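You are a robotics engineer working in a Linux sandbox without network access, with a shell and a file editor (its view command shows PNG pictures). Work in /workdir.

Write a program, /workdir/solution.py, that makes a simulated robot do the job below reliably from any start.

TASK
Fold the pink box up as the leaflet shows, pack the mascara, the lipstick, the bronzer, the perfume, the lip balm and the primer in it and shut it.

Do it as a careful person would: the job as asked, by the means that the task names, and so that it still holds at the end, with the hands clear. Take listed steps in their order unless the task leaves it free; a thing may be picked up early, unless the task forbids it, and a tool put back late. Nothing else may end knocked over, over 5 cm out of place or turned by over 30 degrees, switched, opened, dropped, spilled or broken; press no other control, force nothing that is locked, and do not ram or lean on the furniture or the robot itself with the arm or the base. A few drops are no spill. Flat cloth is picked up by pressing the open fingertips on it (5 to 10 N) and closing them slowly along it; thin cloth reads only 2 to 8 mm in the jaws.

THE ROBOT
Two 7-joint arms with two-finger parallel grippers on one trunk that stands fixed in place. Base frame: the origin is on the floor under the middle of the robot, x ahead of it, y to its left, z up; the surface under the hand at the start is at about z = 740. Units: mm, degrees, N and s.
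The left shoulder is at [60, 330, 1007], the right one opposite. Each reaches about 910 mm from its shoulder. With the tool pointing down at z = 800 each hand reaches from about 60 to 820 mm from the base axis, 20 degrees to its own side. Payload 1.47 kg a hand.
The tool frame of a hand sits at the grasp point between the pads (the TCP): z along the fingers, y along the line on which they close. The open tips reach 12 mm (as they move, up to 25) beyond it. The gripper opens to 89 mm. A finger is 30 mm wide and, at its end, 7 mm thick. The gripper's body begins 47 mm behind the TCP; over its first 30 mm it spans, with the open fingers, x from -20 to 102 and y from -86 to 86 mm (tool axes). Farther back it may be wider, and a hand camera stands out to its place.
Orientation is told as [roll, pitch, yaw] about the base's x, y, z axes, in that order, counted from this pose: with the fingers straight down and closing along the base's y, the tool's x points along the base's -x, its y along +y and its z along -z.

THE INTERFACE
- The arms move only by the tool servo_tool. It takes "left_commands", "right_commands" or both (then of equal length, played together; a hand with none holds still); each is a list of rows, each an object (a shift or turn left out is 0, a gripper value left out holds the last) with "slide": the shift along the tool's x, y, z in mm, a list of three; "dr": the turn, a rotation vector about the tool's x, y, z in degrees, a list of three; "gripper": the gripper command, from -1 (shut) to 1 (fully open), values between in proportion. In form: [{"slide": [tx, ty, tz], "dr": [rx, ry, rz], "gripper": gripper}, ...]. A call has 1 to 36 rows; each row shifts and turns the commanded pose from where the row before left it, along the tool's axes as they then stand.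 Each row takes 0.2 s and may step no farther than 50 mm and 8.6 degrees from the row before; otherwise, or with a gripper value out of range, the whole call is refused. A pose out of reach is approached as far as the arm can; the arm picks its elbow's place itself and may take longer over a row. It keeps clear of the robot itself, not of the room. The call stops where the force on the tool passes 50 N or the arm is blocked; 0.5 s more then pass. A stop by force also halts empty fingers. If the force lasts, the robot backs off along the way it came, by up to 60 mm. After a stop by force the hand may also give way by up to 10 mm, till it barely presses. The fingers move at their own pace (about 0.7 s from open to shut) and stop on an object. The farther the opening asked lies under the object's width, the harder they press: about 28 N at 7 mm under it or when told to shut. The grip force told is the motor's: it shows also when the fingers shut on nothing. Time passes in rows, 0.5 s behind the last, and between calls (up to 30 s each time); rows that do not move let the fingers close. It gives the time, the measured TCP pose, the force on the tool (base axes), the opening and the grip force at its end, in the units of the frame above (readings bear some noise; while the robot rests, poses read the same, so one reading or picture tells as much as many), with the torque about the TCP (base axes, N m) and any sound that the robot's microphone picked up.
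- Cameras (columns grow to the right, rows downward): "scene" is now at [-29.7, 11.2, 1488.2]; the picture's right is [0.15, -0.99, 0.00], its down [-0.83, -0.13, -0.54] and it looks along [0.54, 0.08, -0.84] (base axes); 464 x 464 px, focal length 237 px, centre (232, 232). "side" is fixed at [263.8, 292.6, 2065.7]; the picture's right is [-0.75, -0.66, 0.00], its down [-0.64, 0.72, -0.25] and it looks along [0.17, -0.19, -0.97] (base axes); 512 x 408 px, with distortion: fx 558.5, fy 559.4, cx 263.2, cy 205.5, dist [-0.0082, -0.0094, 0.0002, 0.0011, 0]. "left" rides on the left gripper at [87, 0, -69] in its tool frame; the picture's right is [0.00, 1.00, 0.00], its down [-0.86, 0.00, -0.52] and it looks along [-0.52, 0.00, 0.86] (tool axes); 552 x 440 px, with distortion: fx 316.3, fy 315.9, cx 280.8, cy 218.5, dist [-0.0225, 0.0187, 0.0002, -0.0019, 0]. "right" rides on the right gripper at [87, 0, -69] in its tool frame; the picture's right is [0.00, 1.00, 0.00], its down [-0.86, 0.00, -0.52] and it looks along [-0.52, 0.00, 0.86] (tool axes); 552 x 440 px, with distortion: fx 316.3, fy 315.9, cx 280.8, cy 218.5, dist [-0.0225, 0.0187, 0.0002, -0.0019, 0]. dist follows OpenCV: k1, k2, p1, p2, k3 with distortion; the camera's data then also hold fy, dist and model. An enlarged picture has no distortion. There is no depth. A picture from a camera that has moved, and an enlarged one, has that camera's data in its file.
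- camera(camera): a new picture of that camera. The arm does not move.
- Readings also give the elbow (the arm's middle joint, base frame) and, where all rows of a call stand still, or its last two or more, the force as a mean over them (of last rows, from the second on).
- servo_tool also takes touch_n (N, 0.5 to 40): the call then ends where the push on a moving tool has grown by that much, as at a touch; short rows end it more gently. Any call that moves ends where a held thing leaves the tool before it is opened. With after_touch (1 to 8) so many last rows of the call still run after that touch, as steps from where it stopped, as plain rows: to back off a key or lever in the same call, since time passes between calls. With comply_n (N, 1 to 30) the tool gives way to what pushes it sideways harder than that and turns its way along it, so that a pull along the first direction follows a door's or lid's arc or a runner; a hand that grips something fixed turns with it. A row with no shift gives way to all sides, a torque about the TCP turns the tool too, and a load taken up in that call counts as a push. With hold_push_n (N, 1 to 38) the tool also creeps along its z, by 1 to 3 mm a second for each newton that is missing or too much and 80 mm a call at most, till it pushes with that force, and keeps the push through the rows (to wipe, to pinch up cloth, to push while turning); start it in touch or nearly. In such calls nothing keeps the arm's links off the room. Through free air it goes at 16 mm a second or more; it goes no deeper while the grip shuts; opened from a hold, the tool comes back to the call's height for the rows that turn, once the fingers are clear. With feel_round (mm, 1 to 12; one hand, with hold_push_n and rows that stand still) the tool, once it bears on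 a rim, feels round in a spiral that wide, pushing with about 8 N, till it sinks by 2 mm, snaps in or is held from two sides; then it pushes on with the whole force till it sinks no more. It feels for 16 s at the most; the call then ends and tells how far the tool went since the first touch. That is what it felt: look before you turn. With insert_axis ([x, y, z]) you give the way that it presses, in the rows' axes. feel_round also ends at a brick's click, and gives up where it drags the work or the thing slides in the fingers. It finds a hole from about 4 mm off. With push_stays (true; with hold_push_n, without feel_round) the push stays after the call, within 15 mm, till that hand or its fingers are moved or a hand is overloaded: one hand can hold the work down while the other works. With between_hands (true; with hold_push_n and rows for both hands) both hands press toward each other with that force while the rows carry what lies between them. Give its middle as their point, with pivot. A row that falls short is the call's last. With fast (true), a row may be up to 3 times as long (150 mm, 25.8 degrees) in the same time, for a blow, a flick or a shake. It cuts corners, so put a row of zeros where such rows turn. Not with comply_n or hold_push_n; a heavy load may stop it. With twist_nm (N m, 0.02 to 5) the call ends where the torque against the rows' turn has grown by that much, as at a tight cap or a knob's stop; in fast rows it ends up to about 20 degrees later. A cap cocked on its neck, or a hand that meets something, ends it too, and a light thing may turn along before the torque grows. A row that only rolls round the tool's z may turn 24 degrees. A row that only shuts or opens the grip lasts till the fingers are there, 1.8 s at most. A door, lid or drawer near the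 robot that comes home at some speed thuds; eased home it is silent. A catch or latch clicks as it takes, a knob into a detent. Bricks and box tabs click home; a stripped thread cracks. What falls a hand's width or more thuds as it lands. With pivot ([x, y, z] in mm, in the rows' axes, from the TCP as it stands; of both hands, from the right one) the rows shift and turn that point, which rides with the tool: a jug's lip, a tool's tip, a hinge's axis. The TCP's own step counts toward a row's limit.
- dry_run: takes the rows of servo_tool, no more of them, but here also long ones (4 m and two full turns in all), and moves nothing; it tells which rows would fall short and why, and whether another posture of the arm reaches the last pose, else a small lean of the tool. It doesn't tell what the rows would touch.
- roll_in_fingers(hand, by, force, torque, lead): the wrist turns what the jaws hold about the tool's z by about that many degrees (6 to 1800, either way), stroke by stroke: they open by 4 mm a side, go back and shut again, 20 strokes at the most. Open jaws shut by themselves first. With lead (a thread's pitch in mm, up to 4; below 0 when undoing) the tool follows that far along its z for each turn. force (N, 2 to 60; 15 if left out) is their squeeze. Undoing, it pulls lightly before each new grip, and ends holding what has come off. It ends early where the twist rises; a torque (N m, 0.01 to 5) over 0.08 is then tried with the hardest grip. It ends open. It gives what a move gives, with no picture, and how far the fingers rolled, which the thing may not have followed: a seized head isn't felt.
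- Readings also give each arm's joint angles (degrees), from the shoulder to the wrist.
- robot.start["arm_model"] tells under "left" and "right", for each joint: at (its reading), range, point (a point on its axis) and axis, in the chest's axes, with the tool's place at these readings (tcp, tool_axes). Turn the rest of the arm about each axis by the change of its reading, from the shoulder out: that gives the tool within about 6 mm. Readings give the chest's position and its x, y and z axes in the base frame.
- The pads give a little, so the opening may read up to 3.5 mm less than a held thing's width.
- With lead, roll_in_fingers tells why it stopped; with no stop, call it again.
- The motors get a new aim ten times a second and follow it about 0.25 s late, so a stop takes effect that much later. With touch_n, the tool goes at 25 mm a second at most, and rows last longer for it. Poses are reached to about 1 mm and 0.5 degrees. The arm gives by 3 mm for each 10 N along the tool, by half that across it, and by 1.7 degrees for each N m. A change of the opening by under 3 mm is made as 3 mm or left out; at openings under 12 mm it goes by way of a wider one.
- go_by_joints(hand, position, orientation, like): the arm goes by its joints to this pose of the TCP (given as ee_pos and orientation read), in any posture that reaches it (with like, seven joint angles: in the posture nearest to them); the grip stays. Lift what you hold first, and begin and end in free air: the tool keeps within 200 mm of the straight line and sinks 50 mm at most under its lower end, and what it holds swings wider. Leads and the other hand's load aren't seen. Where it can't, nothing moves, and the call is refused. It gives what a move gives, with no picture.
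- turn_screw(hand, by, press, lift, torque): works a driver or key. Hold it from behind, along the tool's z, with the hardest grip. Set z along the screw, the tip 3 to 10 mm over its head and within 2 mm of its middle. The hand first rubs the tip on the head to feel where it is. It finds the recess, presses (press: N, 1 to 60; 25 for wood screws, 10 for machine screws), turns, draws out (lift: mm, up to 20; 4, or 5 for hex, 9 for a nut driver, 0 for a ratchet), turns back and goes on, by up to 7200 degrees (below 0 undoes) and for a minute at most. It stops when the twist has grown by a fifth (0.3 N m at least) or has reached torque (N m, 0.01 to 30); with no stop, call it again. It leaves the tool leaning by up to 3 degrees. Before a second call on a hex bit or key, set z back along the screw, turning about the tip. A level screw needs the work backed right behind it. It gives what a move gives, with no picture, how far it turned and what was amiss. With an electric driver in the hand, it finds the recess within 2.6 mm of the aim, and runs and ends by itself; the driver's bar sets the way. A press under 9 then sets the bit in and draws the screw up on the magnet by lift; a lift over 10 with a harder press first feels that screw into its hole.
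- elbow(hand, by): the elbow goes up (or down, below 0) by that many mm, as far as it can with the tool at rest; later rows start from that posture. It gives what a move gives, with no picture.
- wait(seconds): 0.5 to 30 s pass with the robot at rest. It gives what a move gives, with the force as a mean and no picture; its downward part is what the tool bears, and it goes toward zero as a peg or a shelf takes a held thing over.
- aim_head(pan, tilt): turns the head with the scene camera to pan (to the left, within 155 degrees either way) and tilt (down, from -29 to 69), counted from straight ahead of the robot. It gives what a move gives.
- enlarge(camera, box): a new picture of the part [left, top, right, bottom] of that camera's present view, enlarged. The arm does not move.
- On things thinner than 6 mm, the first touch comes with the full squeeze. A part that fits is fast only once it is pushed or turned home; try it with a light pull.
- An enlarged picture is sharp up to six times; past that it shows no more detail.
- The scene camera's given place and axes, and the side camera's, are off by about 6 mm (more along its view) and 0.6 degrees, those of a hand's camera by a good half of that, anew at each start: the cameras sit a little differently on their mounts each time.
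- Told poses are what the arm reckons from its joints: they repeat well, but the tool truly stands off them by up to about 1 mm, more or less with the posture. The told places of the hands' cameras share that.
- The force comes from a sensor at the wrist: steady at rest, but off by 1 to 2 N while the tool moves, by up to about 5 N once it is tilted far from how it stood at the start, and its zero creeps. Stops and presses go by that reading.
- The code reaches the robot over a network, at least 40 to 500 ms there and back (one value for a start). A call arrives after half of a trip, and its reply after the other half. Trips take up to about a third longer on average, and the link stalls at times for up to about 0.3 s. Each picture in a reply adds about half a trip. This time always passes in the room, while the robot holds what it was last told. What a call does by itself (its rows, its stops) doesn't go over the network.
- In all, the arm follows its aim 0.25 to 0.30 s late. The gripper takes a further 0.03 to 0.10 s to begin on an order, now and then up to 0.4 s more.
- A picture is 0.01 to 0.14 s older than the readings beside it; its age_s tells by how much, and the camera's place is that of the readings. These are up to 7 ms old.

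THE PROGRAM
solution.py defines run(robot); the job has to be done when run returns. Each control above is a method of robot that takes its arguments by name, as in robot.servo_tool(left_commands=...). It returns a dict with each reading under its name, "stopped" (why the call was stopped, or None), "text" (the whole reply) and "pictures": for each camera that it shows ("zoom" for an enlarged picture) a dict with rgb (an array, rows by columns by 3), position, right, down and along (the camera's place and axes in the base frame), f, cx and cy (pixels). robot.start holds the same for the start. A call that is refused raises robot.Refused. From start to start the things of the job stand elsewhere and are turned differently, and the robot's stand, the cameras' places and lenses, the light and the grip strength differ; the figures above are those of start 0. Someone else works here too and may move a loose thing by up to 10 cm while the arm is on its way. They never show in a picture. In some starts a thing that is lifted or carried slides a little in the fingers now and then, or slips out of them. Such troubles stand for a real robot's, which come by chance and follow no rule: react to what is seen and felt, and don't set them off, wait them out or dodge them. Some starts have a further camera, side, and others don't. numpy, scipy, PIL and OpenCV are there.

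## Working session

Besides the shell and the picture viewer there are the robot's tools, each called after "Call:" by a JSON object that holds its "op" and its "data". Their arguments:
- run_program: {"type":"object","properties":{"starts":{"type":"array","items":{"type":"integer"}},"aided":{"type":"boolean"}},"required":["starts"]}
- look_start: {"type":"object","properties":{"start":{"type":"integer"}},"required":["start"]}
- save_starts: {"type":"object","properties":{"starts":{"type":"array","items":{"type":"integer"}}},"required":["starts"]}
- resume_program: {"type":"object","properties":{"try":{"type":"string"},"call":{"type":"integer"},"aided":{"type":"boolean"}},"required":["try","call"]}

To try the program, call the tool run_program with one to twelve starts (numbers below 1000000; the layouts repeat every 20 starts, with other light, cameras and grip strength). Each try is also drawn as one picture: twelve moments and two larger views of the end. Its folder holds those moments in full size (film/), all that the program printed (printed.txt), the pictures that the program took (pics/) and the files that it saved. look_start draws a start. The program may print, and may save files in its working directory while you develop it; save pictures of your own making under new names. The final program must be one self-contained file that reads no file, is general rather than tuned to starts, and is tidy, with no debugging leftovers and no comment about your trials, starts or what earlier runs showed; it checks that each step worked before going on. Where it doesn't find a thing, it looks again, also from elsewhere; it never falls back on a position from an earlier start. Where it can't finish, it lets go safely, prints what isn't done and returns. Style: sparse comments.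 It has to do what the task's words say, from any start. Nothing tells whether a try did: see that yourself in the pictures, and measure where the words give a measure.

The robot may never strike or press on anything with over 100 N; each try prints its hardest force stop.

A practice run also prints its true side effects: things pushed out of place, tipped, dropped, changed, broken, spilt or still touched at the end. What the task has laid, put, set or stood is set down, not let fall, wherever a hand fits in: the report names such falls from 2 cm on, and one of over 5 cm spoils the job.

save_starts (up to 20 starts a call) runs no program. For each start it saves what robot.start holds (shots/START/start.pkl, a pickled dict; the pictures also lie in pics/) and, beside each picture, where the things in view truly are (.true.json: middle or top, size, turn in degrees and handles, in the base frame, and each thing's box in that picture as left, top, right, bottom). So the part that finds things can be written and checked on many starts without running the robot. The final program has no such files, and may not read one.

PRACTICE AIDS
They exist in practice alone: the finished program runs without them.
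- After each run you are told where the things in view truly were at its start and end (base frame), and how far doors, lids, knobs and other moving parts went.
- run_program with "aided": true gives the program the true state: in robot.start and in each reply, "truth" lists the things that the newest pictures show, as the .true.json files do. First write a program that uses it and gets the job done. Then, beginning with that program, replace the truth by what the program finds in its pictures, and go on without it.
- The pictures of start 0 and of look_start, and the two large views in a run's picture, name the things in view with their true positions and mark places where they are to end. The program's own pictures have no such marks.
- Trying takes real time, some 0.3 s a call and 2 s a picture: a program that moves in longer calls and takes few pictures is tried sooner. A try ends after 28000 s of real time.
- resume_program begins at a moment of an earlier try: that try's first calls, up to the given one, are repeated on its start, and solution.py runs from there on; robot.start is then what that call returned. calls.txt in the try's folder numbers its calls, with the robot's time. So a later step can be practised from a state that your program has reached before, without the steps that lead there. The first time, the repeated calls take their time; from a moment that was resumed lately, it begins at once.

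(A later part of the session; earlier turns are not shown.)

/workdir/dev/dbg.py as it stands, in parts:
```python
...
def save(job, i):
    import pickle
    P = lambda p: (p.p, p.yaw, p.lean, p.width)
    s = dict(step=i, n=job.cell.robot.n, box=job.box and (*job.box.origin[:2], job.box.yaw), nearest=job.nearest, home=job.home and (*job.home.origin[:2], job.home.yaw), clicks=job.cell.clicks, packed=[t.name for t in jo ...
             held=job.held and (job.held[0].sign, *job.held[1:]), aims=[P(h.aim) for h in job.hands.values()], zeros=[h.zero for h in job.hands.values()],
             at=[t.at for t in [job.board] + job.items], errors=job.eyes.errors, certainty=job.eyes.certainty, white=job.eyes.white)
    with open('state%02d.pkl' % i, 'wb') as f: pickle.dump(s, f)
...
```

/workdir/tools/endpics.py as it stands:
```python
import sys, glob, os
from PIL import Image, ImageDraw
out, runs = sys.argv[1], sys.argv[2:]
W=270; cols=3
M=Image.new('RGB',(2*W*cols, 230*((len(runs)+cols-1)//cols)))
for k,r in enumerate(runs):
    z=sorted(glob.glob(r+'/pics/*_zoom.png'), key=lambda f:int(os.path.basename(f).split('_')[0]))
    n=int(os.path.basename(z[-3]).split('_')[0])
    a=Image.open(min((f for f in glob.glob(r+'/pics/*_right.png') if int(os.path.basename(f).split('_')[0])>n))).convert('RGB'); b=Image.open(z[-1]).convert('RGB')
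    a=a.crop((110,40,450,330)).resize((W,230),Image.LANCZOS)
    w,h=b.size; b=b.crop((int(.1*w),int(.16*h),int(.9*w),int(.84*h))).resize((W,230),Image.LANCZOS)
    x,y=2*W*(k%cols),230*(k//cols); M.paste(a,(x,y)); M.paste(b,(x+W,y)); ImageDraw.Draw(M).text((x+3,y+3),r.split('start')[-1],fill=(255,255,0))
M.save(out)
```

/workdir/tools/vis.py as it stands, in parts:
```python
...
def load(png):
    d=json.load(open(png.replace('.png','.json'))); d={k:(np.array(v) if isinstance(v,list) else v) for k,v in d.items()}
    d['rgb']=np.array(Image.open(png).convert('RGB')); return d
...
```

```bash
cd /workdir && sed -n 700,840p solution.py; ls runs/082_start5905/; ls runs/082_start5905/pics | grep png | tail -22; ls tools dev; cat tools/mk.py; cat tools/retrypics.py
```

```text
        if norm(hand.aim.p - guard.p) > 1.5:
            hand.move(guard, guard)
        hand.tare()
        if norm(guard.p - goal.p) > 0.5 and hand.move(goal, step=5.0, touch_n=5):
            raise Failed(f"the {hand.name} hand came down on something")

    def reach_out(self, goal):
        """Take the right hand there by its joints, as its elbow drifts outward in long moves."""
        def over(pose):
            return pose.shifted(UP * max(2.0, TABLE + 140 - pose.tip()[2]))
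        self.right.sync()
        self.right.move(over(self.right.aim).opened(goal.width))
        self.right.swing(over(goal), 0)
        self.travel(self.right, goal, 90)

    def lean(self, hand, u, v):
        """The lean toward the robot that brings the place within the hand's reach."""
        return vec(-max(0.0, norm(self.box.world((u, v))[:2] - hand.shoulder) - 678) / 3.6, 0)

    def stand_by(self, hand, u, yaw, height=SAFE):
        v = hand.sign * 205
        self.travel(hand, self.box.pose((u, v, 130), yaw, lean=self.lean(hand, u + 20, v)), height)

    def hold(self, hand, u, v, yaw, lean=(0, 0), level=CARD, other=None):
        """Pin the box to the table, with the other hand standing by as told."""
        if self.held == (hand, u, v):
            return
        self.let_go()
        self.stand_by(self.hands[-hand.sign], *other)
        self.travel(hand, self.box.pose((u, v, level + 7), yaw, lean=lean))
        self.bear_down(hand, u, v, 32.0)

    def hold_wall(self):
        """Pinch the right side upright and pin the bottom beside it."""
        hand, u, v = self.right, 10, -101
        if self.held == (hand, u, v):
            return
        self.let_go()
        self.stand_by(self.left, 0, 270)
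        def astride(out, width):
            return self.box.pose((u, v - out, CARD + 7), -180, width)
        self.travel(hand, astride(13, 60))
        hand.move(astride(9, 44), astride(5, 28), astride(2, 16), *[astride(0, 0)] * 3)
        if hand.read("grip_width") < 1:
            raise Failed("the right side is not between the fingers")
        self.expect("right side", 89, 2)
        self.bear_down(hand, u, v, 30.0)

    def bear_down(self, hand, u, v, force):
        if not hand.press(-UP, 4.0, 14.0, 8.5, 3.3):
            raise Failed("there is nothing to hold down")
        self.holder, self.anchor, self.held = hand, hand.pose, (hand, u, v)
        hand.keep_pressing(force)
        self.follow()
        self.look(learn=self.expected["front"][0] == 0)
        if norm(self.box.local(hand.pose.tip())[:2] - (u, v)) > 12:
            raise Failed("the box has moved")

    def follow(self):
        """The box slides on the table before it slides under the holding fingers."""
        if self.holder:
            now = self.holder.pose
            at = self.box.local(self.anchor.tip())
            self.box.yaw += now.yaw - self.anchor.yaw
            self.box.origin[:2] += (now.tip() - self.box.world(at))[:2]
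            self.anchor = now

    def ease(self):
        hand = self.holder
        hand.sync()
        for _ in range(4):
            if hand.force[2] < 4:
                break
            hand.shift(hand.force[2] / 3.5 * UP, step=3.0)
        self.follow()
        self.holder, self.held = None, None

    def let_go(self):
        hand = self.holder
        if hand:
            if hand.read("grip_width") > 1:
                self.ease()
                hand.move(*[hand.aim.opened(26)] * 4)
            self.holder, self.held = None, None
            hand.sync()
            hand.move(hand.aim.shifted(12 * UP), hand.aim.shifted(18 * UP), hand.aim.shifted(30 * UP), step=6.0)

    def slide(self, goal):
        """Drag the flat blank with a hand on each of its sides."""
        def on(frame, hand, z):
            return frame.pose((0, hand.sign * 120, z), hand.sign * 180)
        level = {}
        for hand in self.hands.values():
            self.travel(hand, on(self.box, hand, CARD + 7), 65)
        for hand in self.hands.values():
            if not hand.press(-UP, 4.0, 14.0, 8.5, 3.3):
                raise Failed("the blank is not there")
            level[hand] = hand.pose.tip()[2] - TABLE - 3.5
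        n = int(1 + (norm(goal.origin - self.box.origin) + 2.2 * abs(goal.yaw - self.box.yaw)) // 9)
        way = [self.box.toward(goal, t) for t in (0, 0, *np.linspace(0, 1.1, n + 1))]
        self.cell.play({hand: [on(frame, hand, level[hand]) for frame in way] for hand in level})
        self.cell.play({hand: [on(way[-1], hand, z) for z in (3, 8, 30, 70, 110)] for hand in level})
        self.box = self.box.toward(goal, 0.92)

    def drag(self, goal):
        """Take the box along by its right side."""
        hand = self.right
        self.hold_wall()
        self.ease()
        at, yaw = self.box.local(hand.aim.tip()), hand.aim.yaw - self.box.yaw
        hand.move(goal.pose(at + UP, yaw), step=10.0)
        hand.move(*[hand.aim.opened(26)] * 4)
        hand.shift(30 * UP, step=10.0)
        self.box = goal

    def bring_home(self, slack=35.0):
        """Bring the box square to the robot, clear of the board and within both hands' reach."""
        for _ in range(5):
            if norm(self.box.origin - self.home.origin) < slack and abs(self.box.yaw) < slack / 2.8:
                return
            if self.seen["right side"] < 40:
                self.let_go()
                self.slide(self.home)
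            else:
                self.drag(self.home)
            self.look(learn=self.seen["front"] < 5)
        raise Failed("the box does not follow the hands")

    def withdraw(self):
        """Let go and lift both hands clear."""
        self.let_go()
        for hand in self.hands.values():
            hand.sync()
            if 1 < hand.read("grip_width") < 70:
                hand.move(*[hand.aim.opened(hand.read("grip_width") + 16)] * 4)
            hand.shift(max(2.0, TABLE + 150 - hand.aim.tip()[2]) * UP, step=12.0)

    # Folding

    def raise_edge(self, hand, hinge, out, length, yaw, squeeze, lean=(0, 0), start=0.0):
        """Raise a panel to 45 degrees, a flat one by friction on its cut edge. Gives the poses for the fingers' leading corner."""
calls.txt
film
film.png
pics
printed.txt
solution.py
330_left.png
331_right.png
345_zoom.png
346_left.png
347_right.png
351_right.png
355_right.png
365_zoom.png
366_left.png
367_right.png
371_right.png
376_right.png
383_zoom.png
384_left.png
385_right.png
389_right.png
394_right.png
401_zoom.png
402_left.png
403_right.png
407_right.png
412_right.png
dev:
core.py
dbg.py
e1.py
e10.py
e11.py
e12.py
e13.py
e14.py
e15.py
e2.py
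e3.py
e4.py
e5.py
e6.py
e7.py
e8.py
e9.py
fold.py
fold_old.txt
fold_x.py
fold_y.py
lib0.py
main.py
things.py
vision.py

tools:
arms.py
callpics.py
endpics.py
last.sh
mk.py
mk.sh
mont.py
ov.py
rect.py
res.sh
retrypics.py
t1.py
t10.py
t11.py
t12.py
t13.py
t14.py
t15.py
t2.py
t3.py
t4.py
t5.py
t6.py
t7.py
t8.py
t9.py
top.py
vis.py
#!/usr/bin/env python3
"""mk.py [final] [state=path] [last=N] [peek=0] [rescue=0]"""
import sys, re, base64, py_compile
o=dict(a.split('=') if '=' in a else (a,'1') for a in sys.argv[1:])
rd=lambda n: open(f'/workdir/dev/{o.get(n,n)}.py').read()
if 'final' in o:
    s=''.join(rd(n) for n in ('core','vision','things','fold','main'))
    s=''.join(l for l in s.splitlines(True) if not l.rstrip().endswith('#D'))
else:
    st='None'
    if 'state' in o: st="__import__('pickle').loads(__import__('base64').b64decode(%r))"%base64.b64encode(open(o['state'],'rb').read())
    s=rd('core')+f"\nSTATE={st}\nLAST={o.get('last',99)}\nPEEK={o.get('peek',1)}\nRESCUE={o.get('rescue',1)}\n"+''.join(rd(n) for n in ('dbg','vision','things','fold','main'))
open('/workdir/solution.py','w').write(s); py_compile.compile('/workdir/solution.py',doraise=True)
import sys, glob, os, re
from PIL import Image, ImageDraw
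rows=[]
for r in sys.argv[2:]:
    calls=[l.split()[3] for l in open(r+'/calls.txt') if l[0].isdigit()]
    pics=sorted(glob.glob(r+'/pics/*.png'), key=lambda f:int(os.path.basename(f).split('_')[0]))
    shots=[i+1 for i,c in enumerate(calls) if c in('camera','enlarge')]
    pics=pics[len(pics)-len(shots):]; P=dict(zip(shots,pics))
    J=[i+1 for i,c in enumerate(calls) if c=='go_by_joints']
    for k in range(4,len(J)-1):
        if J[k+1]-J[k]<=5:
            before=min(s for s in shots if s>J[k-1]); over=min(s for s in shots if s>J[k]); mid=[s for s in shots if before<s<J[k]]
            first=min(s for s in shots if s>J[2])
            rows.append((r.split('start')[-1]+' calls between: %d'%(mid[0]-before),[P[first],P[before],P[over]]))
M=Image.new('RGB',(3*400,319*max(1,len(rows))))
for y,(t,fs) in enumerate(rows):
    for x,f in enumerate(fs): M.paste(Image.open(f).convert('RGB').resize((400,319)),(400*x,319*y))
    ImageDraw.Draw(M).text((3,319*y+3),t,fill=(255,0,0)); print(t,fs)
M.save(sys.argv[1])
```

```bash
cd /workdir && cat tools/mont.py | head -20; python3 - <<'E'
from PIL import Image, ImageDraw
r='runs/082_start5905/pics/'
fs=['351_right','355_right','371_right','376_right','389_right','394_right','407_right','412_right']
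M=Image.new('RGB',(4*400,2*319))
for i,f in enumerate(fs):
    M.paste(Image.open(r+f+'.png').convert('RGB').resize((400,319)),(400*(i%4),319*(i//4)))
    ImageDraw.Draw(M).text((400*(i%4)+3,319*(i//4)+3),f,fill=(255,0,0))
M.save('pics/f5905.png')
E
sed -n 305,370p runs/082_start5905/calls.txt | awk '{printf "%s %s %s | ", $1,$2,$4}'; echo; cat dev/dbg.py; grep -n "#D" dev/*.py | grep -v "fold_[xy]"
```

```text
import sys, numpy as np
from PIL import Image
# usage: mont.py out cols scale files...
out=sys.argv[1]; cols=int(sys.argv[2]); sc=float(sys.argv[3]); fs=sys.argv[4:]
ims=[Image.open(f).convert('RGB') for f in fs]
ims=[i.resize((int(i.width*sc),int(i.height*sc)),Image.LANCZOS) for i in ims]
w=max(i.width for i in ims); h=max(i.height for i in ims)
M=Image.new('RGB',(w*cols,h*((len(ims)+cols-1)//cols)))
for k,i in enumerate(ims): M.paste(i,((k%cols)*w,(k//cols)*h))
M.save(out)
305 603.2 camera | 306 605.6 servo_tool | 307 608.0 go_by_joints | 308 609.9 servo_tool | 309 610.3 camera | 310 612.2 servo_tool | 311 615.2 servo_tool | 312 617.1 servo_tool | 313 618.4 servo_tool | 314 620.3 servo_tool | 315 623.6 servo_tool | 316 625.9 servo_tool | 317 629.4 servo_tool | 318 629.7 enlarge | 319 630.2 camera | 320 630.7 camera | 321 633.0 servo_tool | 322 636.3 go_by_joints | 323 637.9 servo_tool | 324 638.3 camera | 325 640.7 servo_tool | 326 643.3 go_by_joints | 327 645.2 servo_tool | 328 645.5 camera | 329 650.9 servo_tool | 330 652.2 servo_tool | 331 654.1 servo_tool | 332 656.4 servo_tool | 333 658.9 servo_tool | 334 665.6 servo_tool | 335 665.9 enlarge | 336 666.4 camera | 337 666.9 camera | 338 668.5 servo_tool | 339 671.9 go_by_joints | 340 673.6 servo_tool | 341 673.9 camera | 342 676.4 servo_tool | 343 678.9 go_by_joints | 344 680.8 servo_tool | 345 681.2 camera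 | 346 687.5 servo_tool | 347 688.8 servo_tool | 348 690.7 servo_tool | 349 693.0 servo_tool | 350 695.5 servo_tool | 351 702.2 servo_tool | 352 702.5 enlarge | 353 703.0 camera | 354 703.5 camera | 355 705.7 servo_tool | 356 709.0 go_by_joints | 357 710.8 servo_tool | 358 711.1 camera | 359 713.5 servo_tool | 360 716.1 go_by_joints | 361 718.0 servo_tool | 362 718.4 camera | 363 725.0 servo_tool | 364 726.3 servo_tool | 365 728.2 servo_tool | 366 730.3 servo_tool | 

np.set_printoptions(suppress=True, precision=1, linewidth=250)
def log(*a):
    with open('log.txt', 'a') as f: print(*a, file=f)
class Proxy:
    def __init__(s, robot, n=0): s.r, s.n, s.start, s.Refused, s.truth, s.pic = robot, n, robot.start, robot.Refused, {}, 0
    def __getattr__(s, name):
        def call(**k):
            s.n += 1
            r = getattr(s.r, name)(**k)
            if name in ('camera', 'enlarge'):
                for t in r.get('truth', []): s.truth[t['name']] = t
            else: s.truth = {}
            return r
        return call
def note(cell):
    t = cell.state['text']
    with open('arms.txt', 'a') as f: print(cell.robot.n, *[x for h in ('left', 'right') for k in ('ee_pos', 'orientation', 'elbow', 'joint angles') for x in cell.state[h + '_' + k]], file=f)
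    extra = [l for l in t.split('\n') if not l.startswith(('clock', 'left_', 'right_', 'chest', 'head', 'stops so', 'left joints', 'right joints', 'hardest')) and 'changed by as much as was asked' not in l]
    if extra: log('   #', ' | '.join(e[:130] for e in extra))
NAMES = {'front wall': 'front', 'wall top': 'top', 'inner wall': 'inner', 'back wall': 'back', 'lid flap': 'flap', 'left lid wing': 'left wing', 'right lid wing': 'right wing'}
def short(n): return ''.join({'left': 'L', 'right': 'R', 'front': 'f', 'back': 'b'}.get(w, w) if ' ' in n else w for w in n.split())
def true_angles(T): return {NAMES.get(n[9:], n[9:]): t['now'] for n, t in T.items() if 'now' in t}
def true_box(T):
    t = T.get('pink box')
    if not t: return None
    yaw = t['yaw'] + 90
    for n in ('pink box front wall', 'pink box back wall'):
        if n in T:
            a = np.array(T[n]['axis']); a = a * np.sign(a[1]); yaw = (yaw + 2 * np.degrees(np.arctan2(-a[0], a[1]))) / 3; break
    return vec(*t['centre'][:2], yaw)
def peek(job, tag, cam):
    if not PEEK: return
    robot = job.cell.robot; robot.camera(camera=cam)
    log('    SEE', tag, 'n=%d' % robot.n, ' '.join('%s=%.0f' % (short(n), a) for n, a in true_angles(robot.truth).items() if abs(a - job.expected[n][0]) > 2.5), true_box(robot.truth))
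def show(job, hand, tag='', side=0):
    log('   ', tag, hand.name[0], job.box.local(hand.pose.tip(side)), 'F', spin(-job.box.yaw) @ hand.force, 'w', hand.read('grip_width'))
def judge(job, views, fitted, agreed):
    robot = job.cell.robot; T = robot.truth; b = true_box(T); A = true_angles(T)
    ang = ' '.join('%s=%.0f/%s' % (short(n), a, '%.0f' % A[n] if n in A else '?') for n, a in zip(CREASES, fitted[3:]) if abs(a - job.expected[n][0]) > 3 or abs(A.get(n, a) - a) > 3)
    bad = b is not None and (norm(b[:2] - fitted[:2]) > 4 or abs(b[2] - fitted[2]) > 2)
    log('  LOOK' + (' BAD' if bad else ''), 'n=%d' % robot.n, fitted[:3], 'moved', fitted[:3] - job.shape[:3], 'err', None if b is None else fitted[:3] - b, 'L%.0f' % agreed, 'stray', [int(v.stray(fitted)) for v in views], ang)
    import pickle
    with open('looks.pkl', 'ab') as f: pickle.dump(dict(n=robot.n, shape=job.shape, play=[p for _, p in job.expected.values()], fitted=fitted, box=b, angles=A, errors=job.eyes.errors, certainty=job.eyes.certainty, white=dict(job.eyes.white), eyes=[v.data['position'] for v in views]), f)
    if bad and RESCUE: fitted = vec(*b, *fitted[3:])
    return fitted
def told(job, item, score, at, tag):
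    t = job.cell.robot.truth.get(item.name)
    log('   ', item.name, tag, '%.2f' % score, at, 'err', t and vec(*(at[:2] - t['centre'][:2]), 0 if item.disc else wrap(2 * (at[2] - t['yaw'])) / 2))
def save(job, i):
    import pickle
    P = lambda p: (p.p, p.yaw, p.lean, p.width)
    s = dict(step=i, n=job.cell.robot.n, box=job.box and (*job.box.origin[:2], job.box.yaw), nearest=job.nearest, home=job.home and (*job.home.origin[:2], job.home.yaw), clicks=job.cell.clicks, packed=[t.name for t in job.packed], expected=job.expected, seen=job.seen,
             held=job.held and (job.held[0].sign, *job.held[1:]), aims=[P(h.aim) for h in job.hands.values()], zeros=[h.zero for h in job.hands.values()],
             at=[t.at for t in [job.board] + job.items], errors=job.eyes.errors, certainty=job.eyes.certainty, white=job.eyes.white)
    with open('state%02d.pkl' % i, 'wb') as f: pickle.dump(s, f)
def restore(job, s):
    job.cell.robot.n += s['n']; job.home = Frame(*s['home']) if s.get('home') else Frame(*s['box']); job.cell.clicks = s.get('clicks', 0); job.packed = [t for t in job.items if t.name in s.get('packed', [])]; job.box = Frame(*s['box']); job.nearest = s['nearest']; job.expected = s['expected']; job.seen = s['seen']
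    for h, a, z in zip(job.hands.values(), s['aims'], s['zeros']): h.aim, h.zero = Pose(*a), z
    if s['held']: job.holder = job.hands[s['held'][0]]; job.held = (job.holder, *s['held'][1:]); job.anchor = job.holder.pose
    for t, a in zip([job.board] + job.items, s['at']): t.at = a
    job.eyes.errors, job.eyes.certainty, job.eyes.white = s['errors'], s['certainty'], s['white']
dev/core.py:178:        note(self.cell)  #D
dev/core.py:201:            note(self)  #D
dev/fold.py:34:        rivals = []  #D
dev/fold.py:39:            if handicap: rivals.append('%s>%s:%.0f' % ([round(a) for a in guess.values()] or fitted[:3], [round(fitted[3 + CREASES.index(n)]) for n in guess], merit))  #D
dev/fold.py:50:        fitted = judge(self, views, fitted, merit)  #D
dev/fold.py:51:        if rivals: log('      rivals', *rivals, 'WON' * bool(guess))  #D
dev/fold.py:81:        log('nearest', self.nearest, 'home', self.home.origin)  #D
dev/fold.py:89:        log('board', round(score, 2), self.board.at)  #D
dev/fold.py:109:            show(self, hand, 'came down')  #D
dev/fold.py:149:        show(self, hand, 'pinched')  #D
dev/fold.py:162:        show(self, hand, 'hold')  #D
dev/fold.py:260:            show(self, hand, 'table')  #D
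dev/fold.py:270:            show(self, hand, 'edge felt %.1f' % felt)  #D
dev/fold.py:278:            show(self, hand, 'lifted')  #D
dev/fold.py:293:        show(self, hand, 'over')  #D
dev/fold.py:322:        show(self, hand, 'ear')  #D
dev/fold.py:344:        show(self, hand, 'up')  #D
dev/fold.py:378:            show(self, hand, 'roll %d' % stage[-1][0], 1); peek(self, 'roll', 'left')  #D
dev/fold.py:386:        show(self, hand, 'turned', 1); peek(self, 'turned', 'left')  #D
dev/fold.py:388:        show(self, hand, 'squeezed'); peek(self, 'squeezed', 'left')  #D
dev/fold.py:404:        show(self, right, 'top'); peek(self, 'top', 'left')  #D
dev/fold.py:407:        show(self, right, 'top'); peek(self, 'top', 'left')  #D
dev/fold.py:410:        show(self, right, 'firm')  #D
dev/fold.py:412:        show(self, right, 'off')  #D
dev/fold.py:457:        show(self, hand, 'pinched')  #D
dev/fold.py:464:            show(self, hand, 'arc')  #D
dev/fold.py:465:        peek(self, 'arc', 'right')  #D
dev/fold.py:489:        told(self, item, score, at, 'spot %d' % far)  #D
dev/fold.py:561:            log(item.name, 'grip', hand.read('grip_width'), hand.read('gripper_force'))  #D
dev/fold.py:569:            told(self, item, score, at, 'held %s' % (self.box.local(vec(*at[:2], 0)) - held)[:2])  #D
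dev/fold.py:574:            show(self, hand, 'down')  #D
dev/fold.py:587:        if item.at is not None: log('    placed', self.box.local(vec(*item.at[:2], 0))[:2], place)  #D
dev/fold.py:653:        show(self, left, 'lid', -1); peek(self, 'lid', 'right')  #D
dev/fold.py:657:        show(self, left, 'straddle', 1); peek(self, 'straddle', 'right')  #D
dev/fold.py:666:        show(self, right, 'in %.1f' % span); peek(self, 'in', 'right')  #D
dev/fold.py:670:        show(self, left, 'down', 1); peek(self, 'down', 'right')  #D
dev/fold.py:673:        show(self, left, 'shut', 1)  #D
dev/fold.py:702:                log('FAILED', trouble, 'n=%d' % self.cell.robot.n)  #D
dev/main.py:4:    robot = Proxy(robot)  #D
dev/main.py:7:    if STATE: restore(job, STATE)  #D
dev/main.py:9:        if STATE and i < STATE['step']: continue  #D
dev/main.py:10:        save(job, i); log('STEP', i, _, 'n=%d t=%.0f' % (robot.n, job.cell.state['clock']))  #D
dev/main.py:11:        if i > LAST: return  #D
```

View /workdir/pics/f5905.png

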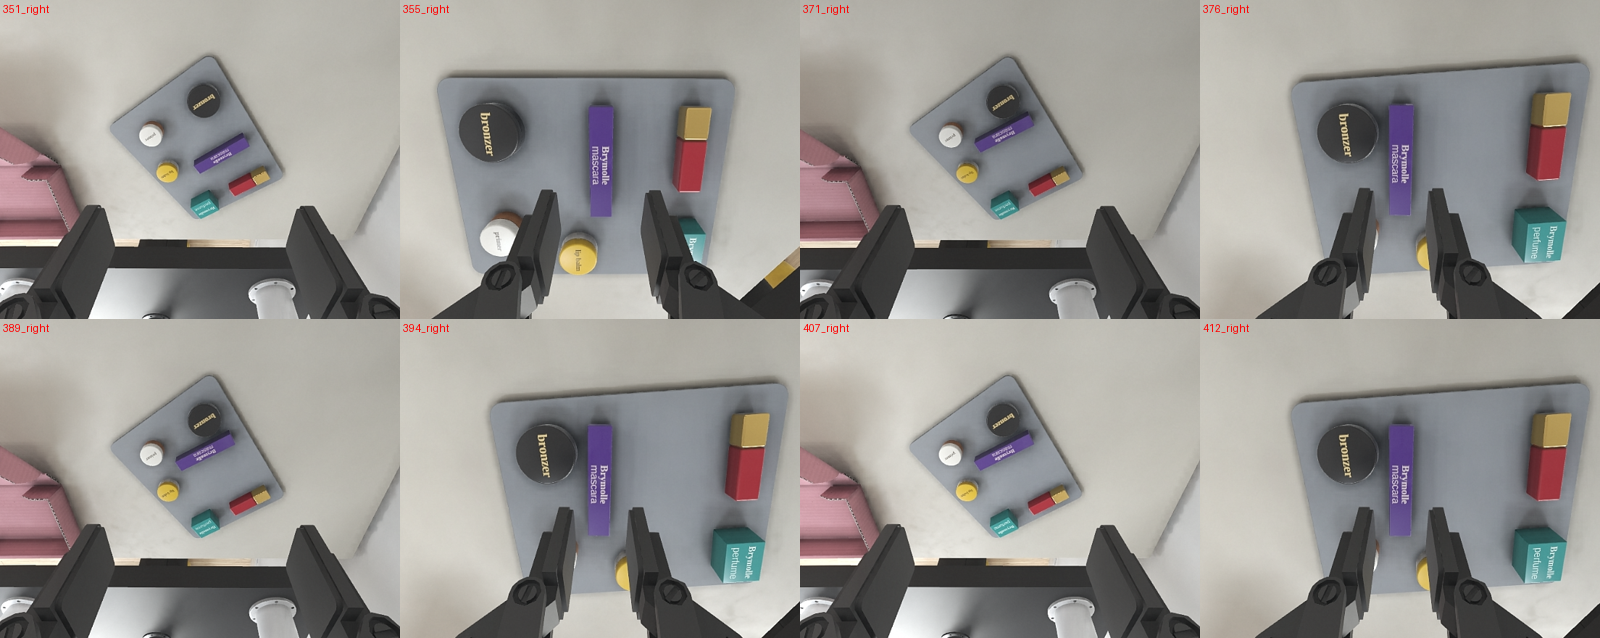

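```bash
cd /workdir && python3 tools/endpics.py pics/end082.png runs/082_start* ; python3 tools/retrypics.py pics/retry082.png runs/082_start5718 runs/082_start6008 runs/082_start5010 runs/082_start5111 runs/082_start5213 runs/082_start5314 runs/082_start5415 runs/082_start5516 runs/082_start5617 runs/082_start5800 runs/082_start6112 | cut -c1-60; for r in runs/082_start*; do echo $r $(grep -c go_by_joints $r/calls.txt); done; python3 tools/mk.py peek=0 rescue=0
```

```text
runs/082_start5010 10
runs/082_start5111 12
runs/082_start5213 10
runs/082_start5314 10
runs/082_start5415 10
runs/082_start5516 10
runs/082_start5617 10
runs/082_start5718 14
runs/082_start5800 10
runs/082_start5905 10
runs/082_start6008 17
runs/082_start6112 10Traceback (most recent call last):
  File "/workdir/tools/retrypics.py", line 14, in <module>
    rows.append((r.split('start')[-1]+' calls between: %d'%(mid[0]-before),[P[first],P[before],P[over]]))
                                                            ~~~^^^
IndexError: list index out of range
```

Call:
{"op": "run_program", "data": {"starts": [5905], "aided": true}}

```text
start 5905: the program ran to its end; ended at 886 s after 443 calls; force stops 0; side effects: none; picture: runs/083_start5905/film.png
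truly, at the start (base frame, mm): pink box middle [494.0, 175.0, 741.0], turned -73.0 degrees; mascara middle [503.0, -167.0, 757.0], turned 124.0 degrees; pink box inside top [496.0, 175.0, 743.0], turned -73.0 degrees; lipstick middle [447.0, -220.0, 758.0], turned 124.0 degrees; bronzer middle [592.0, -138.0, 757.0], turned 124.0 degrees; perfume middle [394.0, -142.0, 761.0], turned 124.0 degrees; lip balm middle [468.0, -77.0, 758.0], turned 124.0 degrees; primer middle [539.0, -57.0, 760.0], turned 124.0 degrees; small work board middle [496.0, -135.0, 744.0], turned 124.0 degrees; pink box inner wall middle [358.0, 132.0, 741.0], turned to 0.0 degrees (shut 90.0, open 0.0); pink box wall top middle [381.0, 139.0, 741.0], turned to -0.0 degrees (shut 90.0, open 0.0); pink box front wall middle [405.0, 147.0, 741.0], turned to -0.0 degrees (shut 90.0, open 0.0); pink box right front ear middle [440.0, 29.0, 741.0], turned to -0.0 degrees (shut 90.0, open 0.0); pink box left front ear middle [366.0, 264.0, 741.0], turned to -0.0 degrees (shut 90.0, open 0.0); pink box right side middle [531.0, 57.0, 741.0], turned to 0.0 degrees (shut 90.0, open 0.0); pink box left side middle [457.0, 292.0, 741.0], turned to 0.0 degrees (shut 90.0, open 0.0)
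truly, at the end (base frame, mm): pink box middle [394.0, 217.0, 741.0], turned -89.0 degrees; mascara middle [432.0, 256.0, 752.0], turned -89.0 degrees; pink box inside top [396.0, 217.0, 743.0], turned -89.0 degrees; lipstick middle [430.0, 167.0, 753.0], turned -90.0 degrees; bronzer middle [375.0, 279.0, 752.0], turned 165.0 degrees; lip balm middle [377.0, 188.0, 753.0], turned 164.0 degrees; primer middle [379.0, 148.0, 755.0], turned 165.0 degrees; pink box right lid wing middle [400.0, 120.0, 767.0], turned to 90.5 degrees (shut 90.0, open 0.0); pink box right side middle [395.0, 116.0, 763.0], turned to 90.2 degrees (shut 90.0, open 0.0); pink box left side middle [393.0, 319.0, 763.0], turned to 89.4 degrees (shut 90.0, open 0.0); pink box left lid wing middle [398.0, 314.0, 767.0], turned to 90.2 degrees (shut 90.0, open 0.0); pink box right back ear middle [463.0, 141.0, 763.0], turned to 89.4 degrees (shut 90.0, open 0.0); pink box left back ear middle [462.0, 295.0, 763.0], turned to 89.3 degrees (shut 90.0, open 0.0); pink box right front ear middle [326.0, 142.0, 763.0], turned to 89.5 degrees (shut 90.0, open 0.0); pink box left front ear middle [325.0, 291.0, 763.0], turned to 89.5 degrees (shut 90.0, open 0.0); small work board middle [496.0, -135.0, 744.0], turned 124.0 degrees
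truly, parts that move: pink box inner wall turns from 90 (shut) to 0 (open) degrees: 0 at the start, -1.4 to 111.7 on the way, 86.7 at the end; pink box wall top turns from 90 (shut) to 0 (open) degrees: -0 at the start, -0 to 92.5 on the way, 92.4 at the end; pink box front wall turns from 90 (shut) to 0 (open) degrees: -0 at the start, -0 to 90.7 on the way, 89.3 at the end; pink box right front ear turns from 90 (shut) to 0 (open) degrees: -0 at the start, -11.3 to 172 on the way, 89.5 at the end; pink box left front ear turns from 90 (shut) to 0 (open) degrees: -0 at the start, -10.8 to 172 on the way, 89.5 at the end; pink box right side turns from 90 (shut) to 0 (open) degrees: 0 at the start, 0 to 140.4 on the way, 90.2 at the end; pink box left side turns from 90 (shut) to 0 (open) degrees: 0 at the start, 0 to 140.3 on the way, 89.4 at the end; pink box back wall turns from 90 (shut) to 0 (open) degrees: -0 at the start, -0.1 to 90.6 on the way, 87.1 at the end
The box is folded, packed and shut.
```

View /workdir/pics/end082.png

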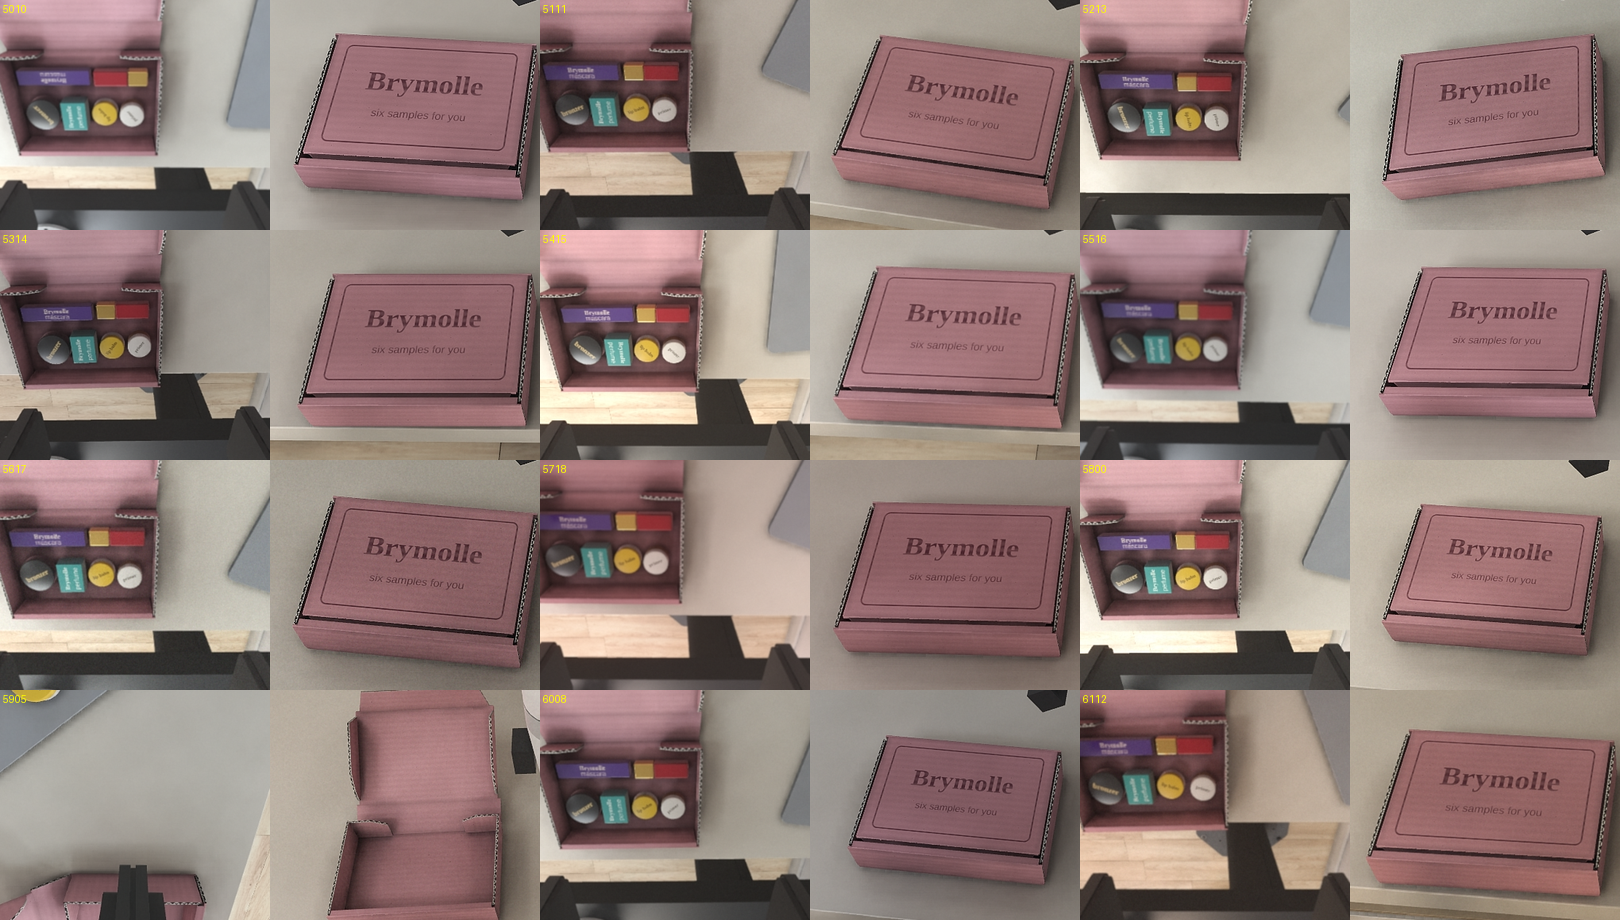

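View /workdir/pics/retry082.png

```text
The path /workdir/pics/retry082.png does not exist. Please provide a valid path.
```

```bash
cd /workdir && ls runs/083_start5905/ | tr '\n' ' '; awk '/STEP 15/,/STEP 16/' runs/083_start5905/log.txt | cut -c1-200; python3 - <<'E'
import pickle
s=pickle.load(open('runs/083_start5905/state15.pkl','rb'))
print(s['aims'], s['at'], s['box'], s['held'])
E
```

```text
arms.txt calls.txt film film.png log.txt looks.pkl pics printed.txt solution.py state00.pkl state01.pkl state02.pkl state03.pkl state04.pkl state05.pkl state06.pkl state07.pkl state08.pkl state09.pkl state10.pkl state11.pkl state12.pkl state13.pkl state14.pkl state15.pkl state16.pkl state17.pkl state18.pkl state19.pkl state20.pkl state21.pkl state22.pkl STEP 15 packing the mascara n=304 t=597
    mascara spot 220 0.85 [ 501.5 -166.   124. ] err [-1.5  1.   0. ]
    lipstick spot 220 0.81 [ 445.5 -218.5  126. ] err [-1.5  1.5  2. ]
    bronzer spot 220 0.71 [ 592.5 -138.5    0. ] err [ 0.5 -0.5  0. ]
    perfume spot 220 0.89 [ 393.5 -140.5  124. ] err [-0.5  1.5  0. ]
    lip balm spot 220 0.82 [469.  -76.5   0. ] err [1.  0.5 0. ]
    primer spot 220 0.81 [539. -56.   0.] err [0. 1. 0.]
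    mascara spot 30 0.81 [ 502.  -165.5  124. ] err [-1.   1.5  0. ]
mascara grip 19.2 21.6
  LOOK n=319 [396.4 216.7   1. ] moved [ 0.1 -1.1  0.2] err [ 0.4 -0.3 -0.1] L1237 stray [0, 0, 0] top=89/92 inner=90/87 Lfear=85/90 Rbear=94/?
    mascara held [ 0.5 -0. ] 0.62 [431.4 258.2  90. ] err [-0.6  0.2 -1. ]
    down r [36.6 39.1 10.8] F [-0.  -0.1  0.8] w 18.8
    mascara spot 30 0.83 [431.6 255.8  92. ] err [-1.4 -1.2  1. ]
    placed [36.  38.5] [36 40]
STEP 16 packing the lipstick n=325 t=644
[(array([397.3, 428.8, 895.3]), 270.4, array([ 0., -0.]), 0.0), (array([378.6, 183.8, 776.5]), 0.6093934642037988, array([-14.59039514, -20.01378173]), 0.0)] [array([ 495., -135.,   34.]), None, None, None, None, None, None] (np.float64(396.2757756226582), np.float64(217.7753708619151), 0.8154743476415052) None
```

```bash
cd /workdir && python3 - <<'E'
import pickle, numpy as np
s=pickle.load(open('runs/083_start5905/state15.pkl','rb'))
s['aims'][1]=(s['aims'][1][0],-180.0,np.zeros(2),89.0)
pickle.dump(s,open('pics/s5905.pkl','wb'))
E
python3 tools/mk.py state=pics/s5905.pkl last=15 peek=0 rescue=0
```

```text
(no output)
```

Call:
{"op": "resume_program", "data": {"try": "082_start5905", "call": 324, "aided": true}}

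```text
start 5905: the program ran to its end; ended at 771 s after 65 calls; force stops 0; side effects: none; picture: runs/084_start5905/film.png
truly, at the start (base frame, mm): pink box middle [494.0, 175.0, 741.0], turned -73.0 degrees; mascara middle [503.0, -167.0, 757.0], turned 124.0 degrees; pink box inside top [496.0, 175.0, 743.0], turned -73.0 degrees; lipstick middle [447.0, -220.0, 758.0], turned 124.0 degrees; bronzer middle [592.0, -138.0, 757.0], turned 124.0 degrees; perfume middle [394.0, -142.0, 761.0], turned 124.0 degrees; lip balm middle [468.0, -77.0, 758.0], turned 124.0 degrees; primer middle [539.0, -57.0, 760.0], turned 124.0 degrees; small work board middle [496.0, -135.0, 744.0], turned 124.0 degrees; pink box inner wall middle [358.0, 132.0, 741.0], turned to 0.0 degrees (shut 90.0, open 0.0); pink box wall top middle [381.0, 139.0, 741.0], turned to -0.0 degrees (shut 90.0, open 0.0); pink box front wall middle [405.0, 147.0, 741.0], turned to -0.0 degrees (shut 90.0, open 0.0); pink box right front ear middle [440.0, 29.0, 741.0], turned to -0.0 degrees (shut 90.0, open 0.0); pink box left front ear middle [366.0, 264.0, 741.0], turned to -0.0 degrees (shut 90.0, open 0.0); pink box right side middle [531.0, 57.0, 741.0], turned to 0.0 degrees (shut 90.0, open 0.0); pink box left side middle [457.0, 292.0, 741.0], turned to 0.0 degrees (shut 90.0, open 0.0)
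truly, at the end (base frame, mm): pink box middle [394.0, 219.0, 741.0], turned -89.0 degrees; mascara middle [542.0, -139.0, 757.0], turned 120.0 degrees; pink box inside top [396.0, 219.0, 743.0], turned -89.0 degrees; lipstick middle [447.0, -220.0, 758.0], turned 124.0 degrees; bronzer middle [592.0, -138.0, 757.0], turned 124.0 degrees; perfume middle [394.0, -142.0, 761.0], turned 124.0 degrees; lip balm middle [468.0, -77.0, 758.0], turned 124.0 degrees; primer middle [539.0, -57.0, 760.0], turned 124.0 degrees; small work board middle [496.0, -135.0, 744.0], turned 124.0 degrees; pink box left side middle [392.0, 320.0, 763.0], turned to 89.3 degrees (shut 90.0, open 0.0); pink box left back ear middle [461.0, 297.0, 763.0], turned to 90.0 degrees (shut 90.0, open 0.0); pink box left lid wing middle [547.0, 318.0, 819.0], turned to 90.6 degrees (shut 90.0, open 0.0); pink box left front ear middle [324.0, 292.0, 763.0], turned to 89.5 degrees (shut 90.0, open 0.0); pink box wall top middle [325.0, 217.0, 784.0], turned to 91.7 degrees (shut 90.0, open 0.0); pink box inner wall middle [329.0, 218.0, 763.0], turned to 87.4 degrees (shut 90.0, open 0.0); pink box front wall middle [322.0, 217.0, 763.0], turned to 89.3 degrees (shut 90.0, open 0.0)
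truly, parts that move: pink box inner wall turns from 90 (shut) to 0 (open) degrees: 0 at the start, -1.4 to 111.4 on the way, 87.4 at the end; pink box wall top turns from 90 (shut) to 0 (open) degrees: -0 at the start, -0 to 91.8 on the way, 91.7 at the end; pink box front wall turns from 90 (shut) to 0 (open) degrees: -0 at the start, -0 to 90.7 on the way, 89.3 at the end; pink box right front ear turns from 90 (shut) to 0 (open) degrees: -0 at the start, -11.5 to 172 on the way, 89.5 at the end; pink box left front ear turns from 90 (shut) to 0 (open) degrees: -0 at the start, -11.2 to 172 on the way, 89.5 at the end; pink box right side turns from 90 (shut) to 0 (open) degrees: 0 at the start, 0 to 140.6 on the way, 89.8 at the end; pink box left side turns from 90 (shut) to 0 (open) degrees: 0 at the start, 0 to 140.4 on the way, 89.3 at the end; pink box back wall turns from 90 (shut) to 0 (open) degrees: -0 at the start, -0.1 to 88 on the way, 34.9 at the end
Not done, as the right hand met something on its way: packing the mascara, packing the lipstick, packing the bronzer, packing the perfume, packing the lip balm, packing the primer, checking the contents, shutting the lid.
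```

```bash
cd /workdir && grep -v "spot 220" runs/084_start5905/log.txt | cut -c1-260; grep "mascara spot 220" runs/084_start5905/log.txt; head -14 runs/084_start5905/arms.txt | cut -d' ' -f1,18-
```

```text
STEP 15 packing the mascara n=306 t=638
    mascara spot 30 0.80 [ 541.5 -137.   118. ] err [-0.5  2.  -2. ]
   # the right forearm leant on something, up to 108 N | stopped in row 23 (right hand): the arm was blocked; the commanded pose is now the measured one
FAILED the right hand met something on its way n=315
  LOOK n=323 [395.1 219.6   0.6] moved [-1.1  1.8 -0.2] err [ 1.1  0.6 -0.4] L1674 stray [0, 0, 0] flap=48/?
    mascara spot 30 0.80 [ 541.5 -137.5  118. ] err [-0.5  1.5 -2. ]
   # the right forearm leant on something, up to 22 N | stopped in row 22 (right hand): the arm was blocked (forearm on something outside); the commanded pose is now the measured one
FAILED the right hand met something on its way n=332
   # the right forearm leant on something, up to 9 N
   # the right forearm leant on something, up to 8 N
   # the right forearm leant on something, up to 13 N
  LOOK n=340 [395.2 219.6   0.7] moved [0. 0. 0.] err [ 1.2  0.6 -0.3] L1683 stray [0, 0, 0] flap=48/?
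    mascara spot 30 0.80 [ 541.5 -137.5  118. ] err [-0.5  1.5 -2. ]
   # the right forearm leant on something, up to 58 N | stopped in row 23 (right hand): the arm was blocked (forearm on something outside); the commanded pose is now the measured one
FAILED the right hand met something on its way n=349
  LOOK n=357 [395.1 219.5   0.7] moved [-0.1 -0.1  0. ] err [ 1.1  0.5 -0.3] L1677 stray [0, 0, 0] flap=48/?
    mascara spot 30 0.80 [ 542.  -137.5  118. ] err [ 0.   1.5 -2. ]
   # the right forearm leant on something, up to 16 N | stopped in row 22 (right hand): the arm was blocked (forearm on something outside); the commanded pose is now the measured one
FAILED the right hand met something on its way n=366
   # the right forearm leant on something, up to 6 N
   # the right forearm leant on something, up to 6 N
   # the right forearm leant on something, up to 10 N
    mascara spot 220 0.85 [ 540.5 -138.   120. ] err [-1.5  1.   0. ]
    mascara spot 220 0.85 [ 541. -138.  120.] err [-1.  1.  0.]
    mascara spot 220 0.85 [ 540.5 -138.   120. ] err [-1.5  1.   0. ]
    mascara spot 220 0.85 [ 540.5 -137.5  120. ] err [-1.5  1.5  0. ]
307 605.1 -135.1 1022.0 0.1 0.0 179.9 214.1 -307.0 1261.1 0.1 22.1 25.3 81.2 -9.6 78.8 25.7
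308 605.0 -135.2 1021.9 0.2 0.0 179.9 214.1 -307.2 1260.1 0.1 22.1 25.3 81.2 -9.6 78.8 25.7
309 604.9 -134.7 1020.2 -0.3 0.0 179.9 214.0 -307.9 1261.0 -0.2 22.0 25.3 81.8 -9.1 78.2 25.5
311 604.7 -135.2 1022.3 -0.3 0.0 179.9 214.0 -307.9 1261.0 -0.2 22.0 25.3 81.4 -9.1 78.5 25.5
312 537.4 -133.2 904.0 0.2 14.0 120.0 170.9 -296.1 1281.1 7.3 13.3 21.8 112.8 -22.7 56.8 101.5
313 537.4 -131.9 859.6 0.0 14.1 120.0 190.0 -292.9 1271.9 8.3 17.2 20.5 115.4 -26.2 50.9 105.1
315 541.5 -128.7 841.9 -3.5 8.2 -90.6 226.8 -364.0 1250.9 -24.6 27.4 48.1 114.0 -15.0 48.3 -59.3
316 541.3 -128.5 842.2 -3.5 8.2 -90.5 226.8 -364.0 1250.9 -24.7 27.4 48.2 114.0 -15.0 48.4 -59.4
317 541.2 -128.5 842.2 -3.5 8.2 -90.5 226.8 -364.0 1250.9 -24.7 27.4 48.2 114.0 -15.0 48.3 -59.4
318 542.0 -128.9 913.1 -3.5 8.2 -90.6 196.0 -356.1 1270.1 -28.1 20.5 52.5 109.8 -8.5 57.7 -62.6
319 542.0 -128.7 912.8 -3.5 8.2 -90.5 196.9 -356.0 1269.9 -28.1 20.5 52.5 109.7 -8.6 57.7 -62.6
320 398.8 14.0 894.9 0.1 0.2 90.7 150.0 -291.9 1287.8 -0.5 10.8 47.7 120.3 -10.1 53.1 142.2
324 399.1 13.9 903.9 0.0 0.0 90.8 144.1 -291.9 1290.0 -0.8 9.6 48.0 119.8 -8.8 54.0 141.2
325 605.4 -135.1 1022.3 -0.1 -0.2 179.7 215.0 -307.9 1260.1 -0.1 22.3 25.4 80.9 -9.4 79.0 25.8
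```

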